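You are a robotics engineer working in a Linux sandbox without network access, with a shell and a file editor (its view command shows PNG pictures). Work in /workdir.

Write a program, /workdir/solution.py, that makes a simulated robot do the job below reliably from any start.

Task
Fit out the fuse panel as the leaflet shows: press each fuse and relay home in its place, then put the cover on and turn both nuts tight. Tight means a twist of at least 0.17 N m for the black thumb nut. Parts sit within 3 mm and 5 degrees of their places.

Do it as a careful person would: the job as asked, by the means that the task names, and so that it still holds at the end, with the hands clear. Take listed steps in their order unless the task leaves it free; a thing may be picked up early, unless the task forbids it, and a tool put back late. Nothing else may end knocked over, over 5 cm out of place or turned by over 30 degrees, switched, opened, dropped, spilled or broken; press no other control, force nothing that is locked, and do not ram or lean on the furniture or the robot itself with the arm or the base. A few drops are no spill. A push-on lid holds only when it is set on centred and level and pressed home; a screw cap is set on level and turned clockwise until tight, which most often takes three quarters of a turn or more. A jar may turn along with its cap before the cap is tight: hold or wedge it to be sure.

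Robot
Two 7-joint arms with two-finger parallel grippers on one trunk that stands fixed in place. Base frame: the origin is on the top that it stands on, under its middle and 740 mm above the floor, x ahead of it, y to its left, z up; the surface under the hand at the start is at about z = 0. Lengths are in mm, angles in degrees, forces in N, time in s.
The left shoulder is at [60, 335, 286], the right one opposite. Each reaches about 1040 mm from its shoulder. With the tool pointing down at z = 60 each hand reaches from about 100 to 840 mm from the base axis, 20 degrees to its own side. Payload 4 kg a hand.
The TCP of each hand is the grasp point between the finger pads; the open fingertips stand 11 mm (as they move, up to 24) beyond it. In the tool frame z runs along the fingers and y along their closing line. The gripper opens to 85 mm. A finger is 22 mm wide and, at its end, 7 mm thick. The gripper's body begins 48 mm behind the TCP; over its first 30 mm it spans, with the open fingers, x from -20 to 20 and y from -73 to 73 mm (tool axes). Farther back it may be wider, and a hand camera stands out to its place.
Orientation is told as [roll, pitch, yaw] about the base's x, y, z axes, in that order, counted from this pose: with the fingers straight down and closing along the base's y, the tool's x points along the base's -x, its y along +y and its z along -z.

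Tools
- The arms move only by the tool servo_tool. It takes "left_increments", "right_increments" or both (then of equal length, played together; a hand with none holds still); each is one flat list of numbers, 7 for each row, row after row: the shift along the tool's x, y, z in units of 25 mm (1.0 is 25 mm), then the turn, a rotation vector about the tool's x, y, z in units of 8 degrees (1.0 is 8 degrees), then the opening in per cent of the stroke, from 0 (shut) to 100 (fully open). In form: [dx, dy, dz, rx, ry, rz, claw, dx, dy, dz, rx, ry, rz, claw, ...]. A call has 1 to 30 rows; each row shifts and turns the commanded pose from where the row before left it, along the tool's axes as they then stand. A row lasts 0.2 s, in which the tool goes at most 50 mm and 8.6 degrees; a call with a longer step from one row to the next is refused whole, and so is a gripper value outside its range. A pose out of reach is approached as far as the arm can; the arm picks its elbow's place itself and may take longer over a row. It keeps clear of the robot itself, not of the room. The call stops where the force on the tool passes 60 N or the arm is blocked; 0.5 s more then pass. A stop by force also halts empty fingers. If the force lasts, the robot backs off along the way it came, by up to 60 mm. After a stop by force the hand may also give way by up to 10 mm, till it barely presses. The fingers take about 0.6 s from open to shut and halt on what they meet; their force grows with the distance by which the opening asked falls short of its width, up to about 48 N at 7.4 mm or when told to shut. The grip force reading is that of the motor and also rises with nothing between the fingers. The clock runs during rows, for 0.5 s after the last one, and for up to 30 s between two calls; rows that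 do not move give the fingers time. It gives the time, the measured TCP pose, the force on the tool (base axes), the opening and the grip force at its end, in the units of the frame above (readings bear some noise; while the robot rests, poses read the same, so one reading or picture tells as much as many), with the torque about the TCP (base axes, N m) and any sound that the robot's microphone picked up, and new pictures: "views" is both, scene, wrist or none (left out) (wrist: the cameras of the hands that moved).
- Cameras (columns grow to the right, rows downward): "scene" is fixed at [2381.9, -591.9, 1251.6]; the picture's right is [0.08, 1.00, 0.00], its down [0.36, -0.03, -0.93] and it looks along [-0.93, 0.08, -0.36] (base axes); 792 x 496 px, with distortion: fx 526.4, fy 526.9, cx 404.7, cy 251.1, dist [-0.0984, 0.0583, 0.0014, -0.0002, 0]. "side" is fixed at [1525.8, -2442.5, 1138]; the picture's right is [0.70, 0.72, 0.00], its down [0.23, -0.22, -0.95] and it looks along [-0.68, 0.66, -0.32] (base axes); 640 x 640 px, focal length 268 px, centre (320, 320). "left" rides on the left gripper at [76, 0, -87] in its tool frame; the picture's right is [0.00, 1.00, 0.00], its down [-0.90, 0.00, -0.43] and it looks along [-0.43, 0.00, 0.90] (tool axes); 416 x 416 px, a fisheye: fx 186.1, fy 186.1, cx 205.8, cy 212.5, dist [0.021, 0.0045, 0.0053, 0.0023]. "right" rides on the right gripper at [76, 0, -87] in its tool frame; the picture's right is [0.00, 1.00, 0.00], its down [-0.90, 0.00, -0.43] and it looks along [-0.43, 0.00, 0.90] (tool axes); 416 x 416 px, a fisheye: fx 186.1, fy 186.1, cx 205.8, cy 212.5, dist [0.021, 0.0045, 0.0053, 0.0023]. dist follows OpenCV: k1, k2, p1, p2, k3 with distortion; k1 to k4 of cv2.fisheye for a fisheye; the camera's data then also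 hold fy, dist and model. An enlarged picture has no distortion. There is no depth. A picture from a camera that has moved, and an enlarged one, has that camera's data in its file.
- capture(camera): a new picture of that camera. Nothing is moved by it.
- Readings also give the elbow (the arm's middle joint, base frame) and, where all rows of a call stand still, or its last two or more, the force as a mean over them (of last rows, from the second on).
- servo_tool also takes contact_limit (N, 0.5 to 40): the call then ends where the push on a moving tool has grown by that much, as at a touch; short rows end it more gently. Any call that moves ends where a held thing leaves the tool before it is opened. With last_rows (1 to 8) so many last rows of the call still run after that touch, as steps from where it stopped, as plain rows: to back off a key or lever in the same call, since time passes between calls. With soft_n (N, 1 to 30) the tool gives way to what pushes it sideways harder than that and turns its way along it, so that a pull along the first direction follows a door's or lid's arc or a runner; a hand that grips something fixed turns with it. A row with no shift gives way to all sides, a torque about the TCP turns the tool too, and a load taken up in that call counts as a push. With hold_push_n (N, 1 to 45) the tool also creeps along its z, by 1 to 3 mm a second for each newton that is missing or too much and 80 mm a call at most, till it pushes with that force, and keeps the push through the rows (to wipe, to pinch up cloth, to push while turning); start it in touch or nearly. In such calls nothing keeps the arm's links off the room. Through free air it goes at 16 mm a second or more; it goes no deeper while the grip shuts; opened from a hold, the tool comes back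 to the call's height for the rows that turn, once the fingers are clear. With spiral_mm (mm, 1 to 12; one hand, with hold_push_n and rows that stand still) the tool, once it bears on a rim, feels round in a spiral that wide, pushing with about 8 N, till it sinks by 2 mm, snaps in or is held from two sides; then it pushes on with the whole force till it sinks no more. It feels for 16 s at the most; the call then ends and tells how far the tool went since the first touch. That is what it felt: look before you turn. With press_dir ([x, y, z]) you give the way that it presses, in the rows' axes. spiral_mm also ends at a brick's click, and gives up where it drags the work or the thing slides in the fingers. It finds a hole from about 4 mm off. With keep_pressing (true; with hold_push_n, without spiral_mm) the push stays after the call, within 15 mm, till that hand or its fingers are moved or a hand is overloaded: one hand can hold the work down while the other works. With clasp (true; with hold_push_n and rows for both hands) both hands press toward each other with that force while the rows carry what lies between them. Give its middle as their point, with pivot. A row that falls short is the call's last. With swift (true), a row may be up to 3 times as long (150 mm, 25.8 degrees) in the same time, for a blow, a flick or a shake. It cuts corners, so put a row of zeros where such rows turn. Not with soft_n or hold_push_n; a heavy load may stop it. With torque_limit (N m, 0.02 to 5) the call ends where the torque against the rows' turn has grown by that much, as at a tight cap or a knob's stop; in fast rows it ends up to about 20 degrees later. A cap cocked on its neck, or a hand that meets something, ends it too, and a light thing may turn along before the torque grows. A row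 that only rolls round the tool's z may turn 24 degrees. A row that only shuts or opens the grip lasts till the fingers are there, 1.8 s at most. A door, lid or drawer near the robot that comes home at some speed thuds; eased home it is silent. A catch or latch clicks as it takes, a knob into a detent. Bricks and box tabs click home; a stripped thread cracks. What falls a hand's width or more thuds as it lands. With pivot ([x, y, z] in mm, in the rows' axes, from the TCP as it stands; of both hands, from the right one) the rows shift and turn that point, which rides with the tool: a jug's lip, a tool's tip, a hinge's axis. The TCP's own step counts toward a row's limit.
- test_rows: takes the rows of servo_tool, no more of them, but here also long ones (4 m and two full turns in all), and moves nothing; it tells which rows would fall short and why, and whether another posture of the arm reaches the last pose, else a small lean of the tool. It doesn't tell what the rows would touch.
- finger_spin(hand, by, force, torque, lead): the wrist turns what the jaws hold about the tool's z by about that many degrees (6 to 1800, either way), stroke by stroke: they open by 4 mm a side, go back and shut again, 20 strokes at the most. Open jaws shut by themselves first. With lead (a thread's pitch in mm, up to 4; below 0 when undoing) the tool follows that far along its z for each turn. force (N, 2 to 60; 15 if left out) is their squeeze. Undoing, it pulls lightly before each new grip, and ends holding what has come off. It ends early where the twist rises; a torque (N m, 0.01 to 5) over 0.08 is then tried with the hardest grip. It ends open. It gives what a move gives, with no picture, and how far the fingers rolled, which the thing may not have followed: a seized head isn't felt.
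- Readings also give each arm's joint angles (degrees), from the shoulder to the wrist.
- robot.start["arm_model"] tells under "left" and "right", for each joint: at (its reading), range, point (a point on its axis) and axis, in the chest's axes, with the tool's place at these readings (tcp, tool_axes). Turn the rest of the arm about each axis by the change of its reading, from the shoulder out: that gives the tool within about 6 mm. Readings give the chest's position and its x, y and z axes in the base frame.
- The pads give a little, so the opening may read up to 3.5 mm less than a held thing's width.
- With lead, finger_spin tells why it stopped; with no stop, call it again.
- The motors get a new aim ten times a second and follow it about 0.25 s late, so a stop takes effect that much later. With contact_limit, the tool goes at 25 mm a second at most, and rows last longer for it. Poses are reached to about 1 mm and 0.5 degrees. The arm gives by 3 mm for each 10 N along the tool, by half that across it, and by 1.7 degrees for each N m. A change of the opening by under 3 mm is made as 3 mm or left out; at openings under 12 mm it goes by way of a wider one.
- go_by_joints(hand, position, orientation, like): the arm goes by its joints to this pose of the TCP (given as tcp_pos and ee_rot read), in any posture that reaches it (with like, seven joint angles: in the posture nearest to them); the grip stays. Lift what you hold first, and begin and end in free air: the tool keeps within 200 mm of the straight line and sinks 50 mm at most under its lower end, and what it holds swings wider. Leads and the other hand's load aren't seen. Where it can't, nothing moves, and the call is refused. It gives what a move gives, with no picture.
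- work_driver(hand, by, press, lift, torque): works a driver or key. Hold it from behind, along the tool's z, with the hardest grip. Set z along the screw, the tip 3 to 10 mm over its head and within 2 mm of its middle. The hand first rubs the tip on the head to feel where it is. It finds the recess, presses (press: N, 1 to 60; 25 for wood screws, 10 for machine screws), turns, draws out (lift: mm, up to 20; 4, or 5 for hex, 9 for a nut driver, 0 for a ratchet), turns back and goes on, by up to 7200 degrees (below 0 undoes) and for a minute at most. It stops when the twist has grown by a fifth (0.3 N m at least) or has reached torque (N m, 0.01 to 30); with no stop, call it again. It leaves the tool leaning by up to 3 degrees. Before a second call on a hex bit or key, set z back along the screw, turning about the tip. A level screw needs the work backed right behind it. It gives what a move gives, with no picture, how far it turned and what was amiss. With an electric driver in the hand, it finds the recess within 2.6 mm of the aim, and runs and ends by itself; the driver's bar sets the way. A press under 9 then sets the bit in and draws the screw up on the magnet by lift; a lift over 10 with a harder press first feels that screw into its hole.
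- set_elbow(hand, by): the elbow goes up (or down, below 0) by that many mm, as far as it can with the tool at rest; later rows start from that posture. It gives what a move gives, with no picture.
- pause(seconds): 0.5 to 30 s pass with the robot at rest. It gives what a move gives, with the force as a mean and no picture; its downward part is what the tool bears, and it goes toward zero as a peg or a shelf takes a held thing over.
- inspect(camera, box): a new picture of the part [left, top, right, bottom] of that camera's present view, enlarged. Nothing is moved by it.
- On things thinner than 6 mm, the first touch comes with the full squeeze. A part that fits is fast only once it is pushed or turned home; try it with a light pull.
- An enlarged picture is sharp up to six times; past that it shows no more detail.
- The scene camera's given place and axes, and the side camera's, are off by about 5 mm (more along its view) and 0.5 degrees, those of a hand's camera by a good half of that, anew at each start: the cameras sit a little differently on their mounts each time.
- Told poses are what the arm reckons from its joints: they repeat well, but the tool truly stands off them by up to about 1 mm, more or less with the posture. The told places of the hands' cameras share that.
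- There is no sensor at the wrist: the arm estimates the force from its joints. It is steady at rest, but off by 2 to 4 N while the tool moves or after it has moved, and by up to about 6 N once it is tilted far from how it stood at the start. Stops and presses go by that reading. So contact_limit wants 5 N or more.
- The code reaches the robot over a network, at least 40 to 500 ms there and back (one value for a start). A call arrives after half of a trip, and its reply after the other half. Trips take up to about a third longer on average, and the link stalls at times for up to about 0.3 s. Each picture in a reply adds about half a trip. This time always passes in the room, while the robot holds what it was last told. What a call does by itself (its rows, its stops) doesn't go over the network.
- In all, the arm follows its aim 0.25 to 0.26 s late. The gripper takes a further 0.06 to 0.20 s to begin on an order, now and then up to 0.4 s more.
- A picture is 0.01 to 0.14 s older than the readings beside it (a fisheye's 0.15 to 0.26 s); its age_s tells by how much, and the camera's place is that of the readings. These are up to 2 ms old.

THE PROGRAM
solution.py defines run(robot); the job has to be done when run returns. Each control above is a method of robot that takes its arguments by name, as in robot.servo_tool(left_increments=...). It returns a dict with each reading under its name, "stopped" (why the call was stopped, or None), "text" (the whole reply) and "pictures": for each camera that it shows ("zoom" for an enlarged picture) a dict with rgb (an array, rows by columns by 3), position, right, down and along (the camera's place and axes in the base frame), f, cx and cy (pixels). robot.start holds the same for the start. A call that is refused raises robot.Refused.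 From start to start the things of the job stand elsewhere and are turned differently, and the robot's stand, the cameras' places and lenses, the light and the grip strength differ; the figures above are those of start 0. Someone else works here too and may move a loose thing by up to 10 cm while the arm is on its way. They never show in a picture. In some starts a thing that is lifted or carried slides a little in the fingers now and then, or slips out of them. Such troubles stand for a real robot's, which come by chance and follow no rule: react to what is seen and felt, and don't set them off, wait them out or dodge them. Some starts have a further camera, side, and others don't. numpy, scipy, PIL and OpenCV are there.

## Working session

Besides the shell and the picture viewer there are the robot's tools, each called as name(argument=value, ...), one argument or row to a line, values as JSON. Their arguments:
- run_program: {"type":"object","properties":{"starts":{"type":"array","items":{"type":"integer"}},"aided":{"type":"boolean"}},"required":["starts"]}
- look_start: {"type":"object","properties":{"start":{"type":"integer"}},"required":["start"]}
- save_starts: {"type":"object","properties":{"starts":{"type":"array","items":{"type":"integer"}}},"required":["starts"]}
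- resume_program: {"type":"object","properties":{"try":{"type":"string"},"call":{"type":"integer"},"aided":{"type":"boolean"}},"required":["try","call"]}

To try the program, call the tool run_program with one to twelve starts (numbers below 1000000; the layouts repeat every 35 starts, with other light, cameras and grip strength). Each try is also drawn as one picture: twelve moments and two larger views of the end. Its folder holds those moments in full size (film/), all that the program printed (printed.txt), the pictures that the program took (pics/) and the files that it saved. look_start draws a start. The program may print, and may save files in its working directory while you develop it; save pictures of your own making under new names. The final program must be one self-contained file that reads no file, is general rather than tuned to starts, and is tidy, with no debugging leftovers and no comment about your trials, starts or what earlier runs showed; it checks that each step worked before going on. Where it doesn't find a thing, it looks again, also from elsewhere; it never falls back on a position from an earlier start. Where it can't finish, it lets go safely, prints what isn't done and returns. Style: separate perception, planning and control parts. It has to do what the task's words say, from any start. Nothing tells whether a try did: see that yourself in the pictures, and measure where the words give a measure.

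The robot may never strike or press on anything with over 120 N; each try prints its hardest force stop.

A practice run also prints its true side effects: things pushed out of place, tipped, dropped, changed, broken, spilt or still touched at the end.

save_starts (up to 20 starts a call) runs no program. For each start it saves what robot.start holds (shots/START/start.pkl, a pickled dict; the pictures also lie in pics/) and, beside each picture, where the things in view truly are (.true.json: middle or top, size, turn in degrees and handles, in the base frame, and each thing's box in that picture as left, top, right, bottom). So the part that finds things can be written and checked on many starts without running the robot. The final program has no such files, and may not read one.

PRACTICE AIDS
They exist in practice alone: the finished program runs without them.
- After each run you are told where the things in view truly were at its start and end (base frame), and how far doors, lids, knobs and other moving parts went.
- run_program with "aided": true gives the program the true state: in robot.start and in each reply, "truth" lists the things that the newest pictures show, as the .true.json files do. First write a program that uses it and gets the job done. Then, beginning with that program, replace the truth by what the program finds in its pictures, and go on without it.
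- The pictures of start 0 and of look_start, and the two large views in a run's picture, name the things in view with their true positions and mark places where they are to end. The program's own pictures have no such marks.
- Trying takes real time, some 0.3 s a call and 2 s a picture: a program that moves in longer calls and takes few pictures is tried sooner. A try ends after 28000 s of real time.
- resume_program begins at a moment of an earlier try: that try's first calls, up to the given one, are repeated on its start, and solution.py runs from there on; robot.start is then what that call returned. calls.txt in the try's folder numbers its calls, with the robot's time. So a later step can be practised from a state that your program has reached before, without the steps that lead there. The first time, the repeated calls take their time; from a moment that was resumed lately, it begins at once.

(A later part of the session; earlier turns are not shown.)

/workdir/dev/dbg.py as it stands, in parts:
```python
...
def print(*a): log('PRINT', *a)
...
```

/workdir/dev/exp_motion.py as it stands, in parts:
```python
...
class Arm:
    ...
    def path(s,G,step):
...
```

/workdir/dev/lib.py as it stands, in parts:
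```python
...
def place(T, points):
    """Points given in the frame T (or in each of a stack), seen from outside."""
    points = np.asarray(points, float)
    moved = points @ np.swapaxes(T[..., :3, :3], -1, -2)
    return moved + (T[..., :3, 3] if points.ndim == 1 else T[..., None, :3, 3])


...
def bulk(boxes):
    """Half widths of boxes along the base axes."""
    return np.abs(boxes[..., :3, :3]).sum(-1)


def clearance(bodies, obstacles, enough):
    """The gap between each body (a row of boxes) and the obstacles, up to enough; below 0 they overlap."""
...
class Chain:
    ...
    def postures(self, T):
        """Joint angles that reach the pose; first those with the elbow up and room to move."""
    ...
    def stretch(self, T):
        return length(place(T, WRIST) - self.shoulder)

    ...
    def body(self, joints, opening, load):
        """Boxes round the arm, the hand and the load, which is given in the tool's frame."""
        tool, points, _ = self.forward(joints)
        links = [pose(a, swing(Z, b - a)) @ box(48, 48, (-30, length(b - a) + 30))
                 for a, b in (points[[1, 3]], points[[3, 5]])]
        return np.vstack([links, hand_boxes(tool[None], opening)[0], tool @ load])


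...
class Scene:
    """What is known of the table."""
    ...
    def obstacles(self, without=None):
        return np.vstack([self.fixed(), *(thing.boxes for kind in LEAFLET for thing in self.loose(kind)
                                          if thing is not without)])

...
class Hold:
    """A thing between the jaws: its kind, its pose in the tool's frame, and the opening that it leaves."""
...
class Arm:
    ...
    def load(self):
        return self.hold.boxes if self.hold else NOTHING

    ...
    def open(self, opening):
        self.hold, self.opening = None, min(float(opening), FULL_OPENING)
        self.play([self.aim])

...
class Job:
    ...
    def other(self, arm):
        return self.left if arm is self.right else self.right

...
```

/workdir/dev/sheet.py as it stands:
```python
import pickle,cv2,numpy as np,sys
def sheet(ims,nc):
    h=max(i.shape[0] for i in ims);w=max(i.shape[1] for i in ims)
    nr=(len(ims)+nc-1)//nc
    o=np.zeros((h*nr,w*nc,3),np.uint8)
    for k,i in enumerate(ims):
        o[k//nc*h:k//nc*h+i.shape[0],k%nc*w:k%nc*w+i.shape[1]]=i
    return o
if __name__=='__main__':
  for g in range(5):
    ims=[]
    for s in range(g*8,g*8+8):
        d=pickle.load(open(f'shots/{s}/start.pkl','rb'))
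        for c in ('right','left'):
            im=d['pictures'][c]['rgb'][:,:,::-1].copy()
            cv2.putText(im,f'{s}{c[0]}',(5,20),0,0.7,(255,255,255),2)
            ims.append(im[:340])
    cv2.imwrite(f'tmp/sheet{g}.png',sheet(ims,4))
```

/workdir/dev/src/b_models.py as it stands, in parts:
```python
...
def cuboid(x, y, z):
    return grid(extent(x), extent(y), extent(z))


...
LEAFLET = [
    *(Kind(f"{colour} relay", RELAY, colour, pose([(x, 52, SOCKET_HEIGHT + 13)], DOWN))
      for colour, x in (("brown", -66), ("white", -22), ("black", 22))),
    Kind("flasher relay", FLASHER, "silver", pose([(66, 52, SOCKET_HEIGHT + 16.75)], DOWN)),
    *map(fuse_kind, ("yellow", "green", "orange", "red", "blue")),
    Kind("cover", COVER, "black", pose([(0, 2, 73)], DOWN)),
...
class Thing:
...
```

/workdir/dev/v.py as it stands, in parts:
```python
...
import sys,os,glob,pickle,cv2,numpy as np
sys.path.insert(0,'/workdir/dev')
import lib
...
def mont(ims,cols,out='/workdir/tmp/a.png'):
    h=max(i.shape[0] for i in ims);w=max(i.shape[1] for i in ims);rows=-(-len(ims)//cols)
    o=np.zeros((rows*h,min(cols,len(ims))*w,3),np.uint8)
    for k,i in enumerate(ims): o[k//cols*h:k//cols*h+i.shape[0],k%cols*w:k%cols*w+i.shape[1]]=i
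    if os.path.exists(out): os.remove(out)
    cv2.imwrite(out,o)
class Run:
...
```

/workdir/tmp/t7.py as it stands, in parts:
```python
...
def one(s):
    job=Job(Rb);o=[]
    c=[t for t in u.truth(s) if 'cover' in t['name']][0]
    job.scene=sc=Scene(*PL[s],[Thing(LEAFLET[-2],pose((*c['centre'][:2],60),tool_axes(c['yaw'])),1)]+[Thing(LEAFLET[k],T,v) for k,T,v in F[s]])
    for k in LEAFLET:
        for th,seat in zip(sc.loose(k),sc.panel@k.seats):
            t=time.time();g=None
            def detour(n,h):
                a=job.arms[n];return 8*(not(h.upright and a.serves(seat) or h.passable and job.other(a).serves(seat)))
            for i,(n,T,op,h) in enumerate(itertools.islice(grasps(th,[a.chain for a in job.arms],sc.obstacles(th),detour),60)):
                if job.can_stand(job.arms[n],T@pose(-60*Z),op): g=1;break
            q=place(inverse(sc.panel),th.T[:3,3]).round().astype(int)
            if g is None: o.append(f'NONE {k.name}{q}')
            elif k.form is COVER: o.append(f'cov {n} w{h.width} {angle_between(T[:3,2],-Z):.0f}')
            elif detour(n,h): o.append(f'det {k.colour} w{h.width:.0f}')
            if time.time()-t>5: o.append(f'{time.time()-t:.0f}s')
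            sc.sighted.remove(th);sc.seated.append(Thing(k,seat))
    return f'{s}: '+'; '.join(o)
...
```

```bash
cd /workdir && cat > dev/why.py <<'EOF'
"""why.py RUN [k]: explain a failed travel"""
from v import *
np.set_printoptions(precision=1,suppress=True,linewidth=160)
class Rb: start=pickle.load(open('/workdir/shots/0/start.pkl','rb'))
def rebuild(e):
    job=Job(Rb);f=lambda L:[Thing(LEAFLET[k],T,s) for k,T,s in L]
    job.scene=Scene(e['panel'],e['leaflet'],f(e['sighted']),f(e['seated']))
    for a,(T,j,w,h) in zip(job.arms,e.get('now',[])): a.T,a.joints,a.width,a.hold=T,j,w,h and Hold(LEAFLET[h[0]],h[1],h[2])
    return job
def worst(body,obs):
    g=np.array([clearance(body[:,None],o[None],15) for o in obs]);o,b=np.unravel_index(g.argmin(),g.shape)
    return f'gap {g.min():.0f} box{b} obs{o}{obs[o,:3,3].round()}' if g.min()<15 else 'ok'
if __name__=='__main__':
    e=[e for e in Run(sys.argv[1]).events if e['tag']=='travel'][int(sys.argv[2]) if len(sys.argv)>2 else 0]
    job=rebuild(e);a=getattr(job,e['side']);o=job.other(a);obs=np.vstack([job.scene.obstacles(),o.chain.body(o.joints,o.width,o.load)])
    print(e['msg'],len(e['goals']),'goals; now',a.T[:3,3],a.joints,worst(a.chain.body(a.joints,a.width,a.load),obs),'nobs',len(obs))
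    for T in e['goals'][:3]:
        print(T[:3,3],T[:3,2],T[:3,0],a.chain.stretch(T).round(),[(p.round().astype(int).tolist(),worst(a.chain.body(p,a.width,a.load),obs)) for p in a.chain.postures(T)[:2]])
EOF
python3 dev/why.py 020_start0
```

```text
no free way for the left arm 0 goals; now [860.3  -6.3 133.4] [ 27.9  63.8  -4.1  48.8  43.6  32.7 -55.9] ok nobs 93
```

```bash
cd /workdir && sed -i "s/,60),tool_axes/,59),tool_axes/; s/\[Thing(LEAFLET\[k\],T,v) for k,T,v in F\[s\]\]/[Thing(LEAFLET[k],shifted(T,4*Z*(k==10)),v) for k,T,v in F[s] if T[2,3]<17]/; s/elif k.form is COVER: .*/elif k.form in (COVER,NUT): pass/; s/o.append(f'NONE {k.name}{q}')/o.append(f'NONE {k.name}{q}');pickle.dump((s,LEAFLET.index(k),th.T,sc.obstacles(th)),open(f'tmp\/none\/{s}_{len(o)}.pkl','wb'))/" tmp/t7.py; mkdir -p tmp/none; rm -f tmp/none/*; OMP_NUM_THREADS=1 python3 tmp/t7.py 2>&1 | grep NONE
cat > tmp/t11.py <<'EOF'
import sys;sys.path.insert(0,'/workdir/dev')
from v import *
import u
ims=[]
for f in sorted(glob.glob('tmp/none/*.pkl'),key=lambda f:int(os.path.basename(f).split('_')[0])):
    s,k,T,obs=pickle.load(open(f,'rb'));x,y=T[:2,3]
    im=np.full((220,220,3),255,np.uint8)
    for B,c in [(b,(255-min(200,int(30+6*(b[2,3]+bulk(b)[2]))),)*3) for b in sorted(obs[1:],key=lambda b:b[2,3])]+[(b,(0,0,255)) for b in T@LEAFLET[k].form.boxes]:
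        P=place(B,cuboid(1,1,1))[:,:2];P=((P-[x,y])*[2,-2]+110).astype(np.int32);cv2.fillConvexPoly(im,cv2.convexHull(P),c)
    cv2.putText(im,os.path.basename(f)[:-4]+f' {x:.0f},{y:.0f}',(2,12),0,.45,(255,0,0));im[-1]=0;im[:,-1]=0;ims.append(im)
mont(ims,7)
EOF
python3 tmp/t11.py
```

```text
1: det green w34; det orange w34; NONE blue fuse[-431   54    4]; NONE cover[414  46  59]
3: NONE orange fuse[-143  -79    4]; det orange w34; NONE blue fuse[112 -21   9]
4: NONE yellow fuse[-263   35    4]; NONE green fuse[-104   36    8]
7: NONE yellow fuse[-199  111    4]; det green w34; det orange w34; det blue w34
8: NONE orange fuse[-51  95   4]
10: det brown w38; NONE yellow fuse[-28  91   5]; det red w34; NONE blue fuse[-147   79    4]
11: det green w34; NONE thumb nut[104  11  14]
15: NONE green fuse[ 4 98  4]; NONE green fuse[ -7 -93   4]; det red w34
17: NONE yellow fuse[-425  -13    4]; det green w34
18: det black w38; NONE flasher relay[-276   32   15]; det yellow w34; NONE green fuse[-203   33    4]; NONE orange fuse[-45 -87   4]; NONE orange fuse[-4 91  4]
20: det green w34; NONE green fuse[-342   27    4]
21: NONE orange fuse[43 94  5]; NONE blue fuse[140  58   4]
23: NONE yellow fuse[-223   36    4]; NONE yellow fuse[-97 -12   8]
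24: det brown w38; NONE yellow fuse[-107   94    5]; det yellow w34
25: NONE yellow fuse[-435    6    4]; NONE green fuse[-425   96    4]; det blue w34
31: NONE yellow fuse[-102  -29    9]; NONE yellow fuse[-117   55    8]; NONE yellow fuse[-116   28    8]; det green w34
32: NONE red fuse[-143   -7    5]
34: NONE blue fuse[-109  -19    8]
```

View /workdir/tmp/a.png

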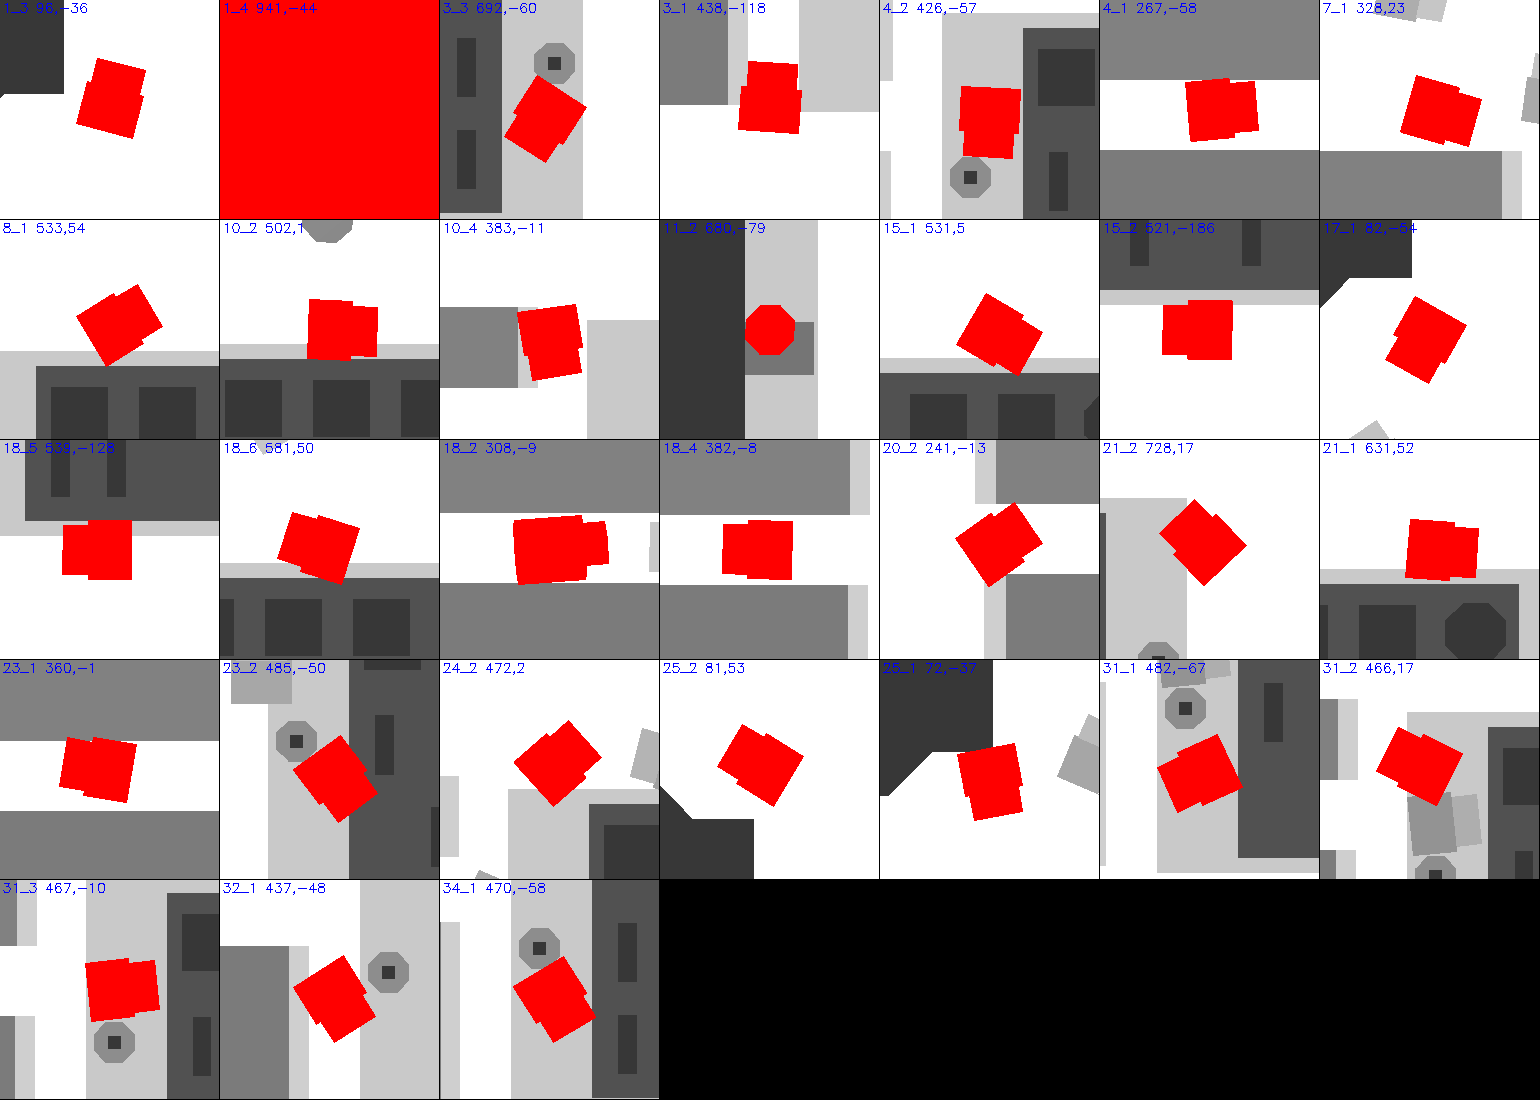

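```bash
cd /workdir && wc -l dev/src/*.py && cat dev/src/a_head.py dev/src/b_models.py
```

```text
  163 dev/src/a_head.py
  265 dev/src/b_models.py
  311 dev/src/c_see.py
  300 dev/src/d_plan.py
  146 dev/src/e_arm.py
  371 dev/src/f_job.py
 1556 total
"""Fit out the fuse panel: relays, fuses, cover and thumb nuts, in the leaflet's order.

The parts lie on their sides, so one hand picks a part from above and passes it to the other, which
takes it by its head and presses it home. Lengths are in mm, angles in degrees, poses are 4x4
matrices in the base frame unless a name says otherwise.
"""
import itertools
from dataclasses import dataclass, field
from functools import cached_property

import cv2
import numpy as np
from scipy import ndimage
from scipy.optimize import least_squares
from scipy.spatial import ConvexHull
from scipy.spatial.transform import Rotation

# ======================================================================================
# Geometry
# ======================================================================================

X, Y, Z = np.eye(3)
DOWN = np.diag([-1.0, 1.0, -1.0])


def length(v):
    return np.sqrt(dot(v, v))


def unit(v):
    return v / np.maximum(length(v), 1e-9)[..., None]


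def dot(a, b):
    return np.einsum("...i,...i", a, b)


def rotation(vector):
    """Rotation matrix (or a stack of them) from a rotation vector."""
    matrices = Rotation.from_rotvec(np.reshape(vector, (-1, 3)), degrees=True).as_matrix()
    return matrices.reshape(*np.shape(vector), 3)


def turn(axis, degrees):
    return rotation(np.asarray(degrees)[..., None] * axis)


def rotvec(R):
    return Rotation.from_matrix(R).as_rotvec(degrees=True)


def swing(a, b):
    """The shortest rotation that takes direction a to direction b."""
    return turn(unit(np.cross(a, b)), angle_between(a, b))


def angle_between(a, b):
    return np.degrees(np.arccos(np.clip(dot(unit(a), unit(b)), -1, 1)))


def heading(v):
    return np.degrees(np.arctan2(v[1], v[0]))


def pose(p=(0, 0, 0), R=np.eye(3)):
    """Pose (or a stack of them) from positions and rotations."""
    p, R = np.asarray(p, float), np.asarray(R, float)
    T = np.zeros(np.broadcast_shapes(p.shape[:-1], R.shape[:-2]) + (4, 4))
    T[..., :3, :3], T[..., :3, 3], T[..., 3, 3] = R, p, 1
    return T


def inverse(T):
    return np.linalg.inv(T)


def place(T, points):
    """Points given in the frame T (or in each of a stack), seen from outside."""
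    points = np.asarray(points, float)
    moved = points @ np.swapaxes(T[..., :3, :3], -1, -2)
    return moved + (T[..., :3, 3] if points.ndim == 1 else T[..., None, :3, 3])


def shifted(T, by):
    return pose(T[..., :3, 3] + by, T[..., :3, :3])


def at_height(T, z):
    return shifted(T, (z - T[2, 3]) * Z)


def nudged(T, step):
    """T shifted by step[:3] and turned about its own origin by the rotation vector step[3:]."""
    return pose(T[..., :3, 3] + step[..., :3], rotation(step[..., 3:]) @ T[..., :3, :3])


def difference(T, start):
    """The step for which nudged(start, step) is T."""
    return np.r_[T[:3, 3] - start[:3, 3], rotvec(T[:3, :3] @ start[:3, :3].T)]


def apart(A, B):
    """Distance and angle between two poses."""
    step = difference(A, B)
    return np.linalg.norm(step[:3]), np.linalg.norm(step[3:])


def line(start, goal):
    """Poses along a straight way, each as far from the last as the tool goes in one row."""
    distance, angle = apart(goal, start)
    count = int(max(distance / 45, angle / 8)) + 1
    return nudged(start, np.outer(np.arange(1, count + 1) / count, difference(goal, start)))


def tool_axes(yaw, pointing=-Z):
    """Tool orientation: fingers down, turned by yaw, then leant to point the given way."""
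    return swing(-Z, np.asarray(pointing, float)) @ turn(Z, yaw) @ DOWN


def grid(*axes):
    return np.stack(np.meshgrid(*axes, indexing="ij"), -1).reshape(-1, len(axes)).astype(float)


def spins(count):
    """Poses that divide a full turn about z evenly."""
    return pose(R=turn(Z, np.arange(count) * 360 / count))


def extent(e):
    return (-e, e) if np.isscalar(e) else e


def box(x, y, z):
    """A box, as the map from the cube of half width 1; each extent is a half width or two limits."""
    limits = np.array([extent(x), extent(y), extent(z)], float)
    return pose(limits.mean(1), np.diag(np.ptp(limits, axis=1) / 2))


def post(radius, z):
    """Four boxes that together enclose a cylinder closely."""
    return spins(8)[:4] @ box(radius, 0.41 * radius, z)


def bulk(boxes):
    """Half widths of boxes along the base axes."""
    return np.abs(boxes[..., :3, :3]).sum(-1)


def clearance(bodies, obstacles, enough):
    """The gap between each body (a row of boxes) and the obstacles, up to enough; below 0 they overlap."""
    between = bodies[:, :, None, :3, 3] - obstacles[:, :3, 3]
    near = (np.abs(between) < bulk(bodies)[:, :, None] + bulk(obstacles) + enough).all(-1)
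    body, member, obstacle = np.nonzero(near)
    sides = np.concatenate([bodies[body, member, :3, :3], obstacles[obstacle, :3, :3]], -1)
    rows = np.swapaxes(sides, 1, 2)
    crossed = np.cross(rows[:, :3, None], rows[:, None, 3:]).reshape(-1, 9, 3)
    axes = unit(np.concatenate([rows, crossed], 1) + 1e-6)
    gaps = np.abs(dot(axes, between[near][:, None])) - np.abs(axes @ sides).sum(-1)
    least = np.full(len(bodies), float(enough))
    np.minimum.at(least, body, gaps.max(-1))
    return least


# ======================================================================================
# Models: what the things of the job look like and where they belong
# ======================================================================================


def cuboid(x, y, z):
    return grid(extent(x), extent(y), extent(z))


def drum(radius, z, sides=36):
    ring = radius * turn(Z, np.arange(sides) * 360 / sides) @ X
    return np.vstack([ring + level * Z for level in extent(z)])


def blade(at, yaw, width, reach):
    """Corners of a flat contact with a tapered tip."""
    corners = np.vstack([cuboid(width / 2, 0.4, (0, reach - 1.8)), cuboid(width / 2 - 1.2, 0.2, [reach])])
    return place(pose(at, turn(Z, yaw)), corners)


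def sheet(z):
    return z - 0.02, z + 0.02


@dataclass
class Piece:
    """The convex hull of some corners, grown by a rounding. No colour means the thing's own."""
    corners: np.ndarray
    colour: str = None
    rounding: float = 0.0
    creases: bool = False

    @cached_property
    def hull(self):
        return ConvexHull(self.corners)

    @cached_property
    def edges(self):
        """Points along the edges, with the edge's direction and the normals on either side."""
        normals, rows = self.hull.equations[:, :3], []
        for i, neighbours in enumerate(self.hull.neighbors):
            for j in neighbours:
                if i < j and normals[i] @ normals[j] < 0.9999:
                    a, b = self.corners[np.intersect1d(*self.hull.simplices[[i, j]])]
                    n = round(length(b - a) / 0.7)
                    rows += [(a + (b - a) * (k + 0.5) / n, unit(b - a), *normals[[i, j]]) for k in range(n)]
        return np.swapaxes(rows, 0, 1)

    @cached_property
    def skin(self):
        """Points spread over the faces, with their normals."""
        random = np.random.default_rng(0)
        triangles = self.corners[self.hull.simplices]
        area = length(np.cross(triangles[:, 1] - triangles[:, 0], triangles[:, 2] - triangles[:, 0]))
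        chosen = random.choice(len(area), int(12 * area.sum() ** 0.3), p=area / area.sum())
        points = np.einsum("nk,nki->ni", random.dirichlet([1, 1, 1], len(chosen)), triangles[chosen])
        return points, self.hull.equations[chosen, :3]

    def outline(self, eye, margin=0.0):
        """Points and directions of the edges that show from the eye."""
        points, tangents, left, right = self.edges
        sees_left, sees_right = dot(left, eye - points) > 0, dot(right, eye - points) > 0
        rim = sees_left != sees_right
        crease = sees_left & sees_right & (dot(left, right) < 0.6) & self.creases
        outward = unit(np.cross(tangents, eye - points))
        outward *= np.sign(dot(outward, left + right))[:, None]
        points = points + (self.rounding + margin) * np.where(rim[:, None], outward, unit(left + right))
        return np.c_[points, tangents][rim | crease]

    def hides(self, points, eye):
        planes = np.unique(self.hull.equations.round(5), axis=0)
        outside = points @ planes[:, :3].T + planes[:, 3] - self.rounding
        slope = unit(eye - points) @ planes[:, :3].T + 1e-9
        crossing = -outside / slope
        return np.where(slope < 0, crossing, 0.1).max(1) < np.where(slope > 0, crossing, np.inf).min(1)


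class Shape:
    """Pieces, with a sample of the edges and faces that show from each of many directions."""

    def __init__(self, pieces, samples=80, directions=500, solid=True):
        self.pieces, self.samples, self.solid = pieces, samples, solid
        heights = np.linspace(-1, 1, directions)
        round_about = turn(Z, 137.508 * np.arange(len(heights))) @ X
        self.directions = round_about * np.sqrt(1 - heights**2)[:, None] + np.outer(heights, Z)
        self.corners = np.vstack([piece.corners for piece in pieces])
        self.pins = [piece for piece in pieces if piece.colour == "brass"]
        self.colours = list(dict.fromkeys(piece.colour for piece in pieces)) + ["not brass"] * bool(self.pins)

    @cached_property
    def aspects(self):
        return [np.array(table, np.float32) for table in zip(*map(self.aspect, 170 * self.directions))]

    def aspect(self, eye):
        edges, faces = [], [(0, 0, 0, -1)]
        for piece in self.pieces:
            points, normals = piece.skin
            points = points[(dot(normals, eye - points) > 0) & (piece.colour != "any")]
            colour = np.full(len(points), self.colours.index(piece.colour))
            for found, rows in ((edges, piece.outline(eye)), (faces, np.c_[points, colour])):
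                for other in self.pieces:
                    if other is not piece and self.solid:
                        rows = rows[~other.hides(rows[:, :3], eye)]
                found += list(rows)
        for pin in self.pins:
            beside = pin.outline(eye, margin=1.2)[:, :3]
            for other in self.pins:
                beside = beside[~other.hides(2 * beside - eye, eye)]
            faces += [(*point, len(self.colours) - 1) for point in beside]
        edges, faces = np.array(edges), np.array(faces)
        apparent = np.cumsum(length(np.cross(edges[:, 3:], eye - edges[:, :3])))
        return (edges[np.searchsorted(apparent, np.linspace(0, apparent[-1], self.samples))],
                faces[np.linspace(0, len(faces) - 1, self.samples).astype(int)])

    def seen_from(self, eye, poses):
        """For each pose: edge rows (point, direction) and face rows (point, colour number)."""
        toward = np.einsum("ni,nij->nj", eye - poses[:, :3, 3], poses[:, :3, :3])
        nearest = np.argmax(toward @ self.directions.T, axis=1)
        return [table[nearest] for table in self.aspects]


@dataclass(eq=False)
class Pinch:
    """A way to hold a thing: the jaws close along the frame's y, and must cover a share of the contacts."""
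    frame: np.ndarray
    width: float
    contacts: np.ndarray
    share: float

    @property
    def endwise(self):
        return abs(self.frame[2, 1]) > 0.5


def pinches_round(frames, width, x, z, share):
    contacts = grid(np.linspace(*extent(x), 7), [0], np.linspace(*extent(z), 9))
    return [Pinch(frame, width, contacts, share) for frame in frames]


def pinch_endwise(body, pins, tips):
    frame = pose(pins / 2 * Z, turn(X, 90))
    return Pinch(frame, body + pins, np.c_[tips, np.zeros(len(tips))] @ frame[:3, :3], 0.7)


@dataclass(eq=False)
class Form:
    """The build of a thing. Its frame lies in the middle of what the fingers hold, with z into its seat."""
    shape: Shape
    socket: Shape  # what shows of its empty seat
    boxes: np.ndarray
    pinches: list
    rests: np.ndarray  # the poses in which it lies on a level top, but for its heading
    twins: np.ndarray  # turns that leave it looking nearly the same
    hold: float  # z down to which the fingertips reach when it is put in place
    stroke: float  # how far it goes down from meeting its seat to being home
    ways: int = 1  # in how many headings it fits its seat

    @cached_property
    def radius(self):
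        return length(place(self.boxes, cuboid(1, 1, 1))).max()


def pin_pieces(layout, z, width, reach, colour):
    return [Piece(blade((*at, z), yaw, width, reach), colour) for at, yaw in layout]


def socket_shape(layout, z, plate, slot):
    holes = [place(pose((*at, 0), turn(Z, yaw)), cuboid(slot / 2, 1, sheet(z))) for at, yaw in layout]
    return Shape([Piece(corners, "any") for corners in [cuboid(*plate, sheet(z)), *holes]], 120, 1, solid=False)


FUSE_PINS = [((-8.3, 0), 0), ((8.3, 0), 0)]
RELAY_PINS = [((0, -8.4), 90), ((-8.4, 0), 90), ((8.4, 0), 90), ((0, 8.4), 0)]
FLASHER_PINS = [((0, -8.4), 0), ((-8.4, 2), 90), ((8.4, 2), 90)]
CUBE_TURNS = pose(R=Rotation.create_group("O").as_matrix())

FUSE = Form(
    Shape([Piece(cuboid(14.1, 3.95, (-10.3, -7.8)), rounding=0.5, creases=True),
           Piece(cuboid(13.5, 3.4, (-7.8, 10.3)), rounding=0.5, creases=True),
           *pin_pieces(FUSE_PINS, 10.8, 8, 12.7, "any")]),
    socket_shape(FUSE_PINS, 10.8, (14.35, 3.3), 9.2),
    np.array([box(14.6, 4.45, 10.8), box(12.3, 0.4, (10.8, 23.5))]),
    [*pinches_round(spins(4)[1:2], 29.2, 4, 10, 0.18), *pinches_round(spins(1), 8.9, 14, 10, 0.25),
     pinch_endwise(21.6, 12.7, [(-7, 0), (7, 0)])],
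    pose(4.45 * Z, turn(X, 90))[None], CUBE_TURNS, hold=5.2, stroke=12.7, ways=2)
RELAY = Form(
    Shape([Piece(cuboid(13, 13, 12), rounding=1, creases=True), *pin_pieces(RELAY_PINS, 13, 6.3, 11.5, "brass")], 120),
    socket_shape(RELAY_PINS, 13, (13.9, 13.9), 7.4),
    np.array([box(14, 14, 13), box(8.8, (-11.5, 8.8), (13, 24.5))]),
    [*pinches_round(spins(4)[:2], 28, 13, 12, 0.15), pinch_endwise(26, 11.5, [at for at, _ in RELAY_PINS])],
    pose(14 * Z, turn(X, 90)) @ spins(4), CUBE_TURNS, hold=4, stroke=11.5)
FLASHER = Form(
    Shape([Piece(drum(13.9, (-15.75, 13)), rounding=1, creases=True), Piece(drum(14.9, (14.25, 16.25)), "any", 0.5),
           *pin_pieces(FLASHER_PINS, 16.75, 6.3, 11.5, "brass")], 120),
    socket_shape(FLASHER_PINS, 16.75, (13.9, 13.9), 7.4),
    np.array([*post(15, 16.75), box(8.8, (-8.8, 5.2), (16.75, 28.25))]),
    [*pinches_round(spins(36)[:18], 30, 2, 14, 0.35), pinch_endwise(33.5, 11.5, [at for at, _ in FLASHER_PINS])],
    pose(15.4 * Z, turn(X, 90)) @ spins(6), spins(24), hold=3, stroke=11.5)
NUT = Form(
    Shape([Piece(drum(11.3, 5), creases=True), Piece(drum(3.7, sheet(-5.1), 24), "any"), Piece(drum(7.5, (5, 10)))]),
    Shape([Piece(np.vstack([drum(3, (-2.7, 10), 24), drum(2.3, [-3.5], 24)]), "any", creases=True)]),
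    np.array([*post(12, 5), box(6, 6, (5, 10))]),
    [*pinches_round(spins(24)[:12], 23.5, 1, 4.5, 0.4), pinch_endwise(10, 5, grid([-5, 5], [-5, 5]))],
    np.array([pose(10 * Z, DOWN), pose(5 * Z)]), CUBE_TURNS, hold=8, stroke=13.5, ways=24)
COVER = Form(
    Shape([Piece(cuboid(27.5, 5.6, 7), "any", rounding=2), Piece(cuboid(91.5, 77.5, sheet(9)), "any"),
           *(Piece(cuboid(17.2, 13, sheet(55)) + x * X, "any") for x in (-108.7, 108.7)),
           *(Piece(drum(3.6, sheet(55), 24) + x * X, "any") for x in (-114, 114))], 300, solid=False),
    None,
    np.array([box(30, 8, 9), box(91.5, 77.5, (9, 59)), box(126, 13, (55, 59))]),
    [*pinches_round(spins(1), 16, 10, 8, 0.4), *pinches_round(spins(4)[1:2], 60, 7, 8, 0.5)],
    pose(59 * Z, DOWN)[None], spins(1), hold=6, stroke=17.5, ways=2)
PLUGS = FUSE, RELAY, FLASHER

# The panel's frame lies on the table under the middle of its inner row of fuses.
SOCKET_HEIGHT = 24
STUDS = pose([(-114, 2, 0), (114, 2, 0)])
FIXTURES = np.array([
    box(128, (-80, 84), (0, 4)), box(87.5, (-72.5, 76.5), (0, SOCKET_HEIGHT)),
    *(stud @ solid for stud in STUDS for solid in (*post(10, (0, 14)), box(3, 3, (0, 31.5)))),
    box((-334, -164), (-76.5, 15), (0, 17)), box((-345, -154), (-76.5, 15), (0, 3)),
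    box((-339, -163), (50.5, 90.5), (0, 16)), box((-349.5, -153), (50.5, 90.5), (0, 3))])
EASEL = np.array([pose(R=turn(X, -18)) @ box((-5, 430), (0, 150), (0, 300))])
TABLE = box(2000, 2000, (-100, 0))
TRUNK = np.array([*post(50, (0, 90)), box((-100, 73), 28, (0, 105)), pose(105 * Z, turn(Y, -14)) @ box(22, 22, (0, 900)),
                  *(solid for y in (-330, 330) for solid in shifted(post(50, (0, 190)), (60, y, 0)))])


@dataclass(eq=False)
class Kind:
    name: str
    form: Form
    colour: str
    seats: np.ndarray  # in the panel's frame


def fuse_kind(colour):
    rows = {0: "yellow blue green orange yellow green", -46: "green yellow red yellow blue orange"}
    at = [(28 * i - 70, y, SOCKET_HEIGHT + 10.8)
          for y, row in rows.items() for i, name in enumerate(row.split()) if name == colour]
    return Kind(f"{colour} fuse", FUSE, colour, pose(at, tool_axes(90)))


LEAFLET = [
    *(Kind(f"{colour} relay", RELAY, colour, pose([(x, 52, SOCKET_HEIGHT + 13)], DOWN))
      for colour, x in (("brown", -66), ("white", -22), ("black", 22))),
    Kind("flasher relay", FLASHER, "silver", pose([(66, 52, SOCKET_HEIGHT + 16.75)], DOWN)),
    *map(fuse_kind, ("yellow", "green", "orange", "red", "blue")),
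    Kind("cover", COVER, "black", pose([(0, 2, 73)], DOWN)),
    Kind("thumb nut", NUT, "black", STUDS @ pose(28 * Z, DOWN))]
PANEL = Shape([Piece(place(seat, piece.corners), "any") for kind in LEAFLET if kind.form in PLUGS
               for seat in kind.seats for piece in kind.form.socket.pieces], 600, 1, solid=False)


@dataclass(eq=False)
class Thing:
    kind: Kind
    T: np.ndarray
    score: float = 1.0

    @property
    def boxes(self):
        return self.T @ self.kind.form.boxes
```

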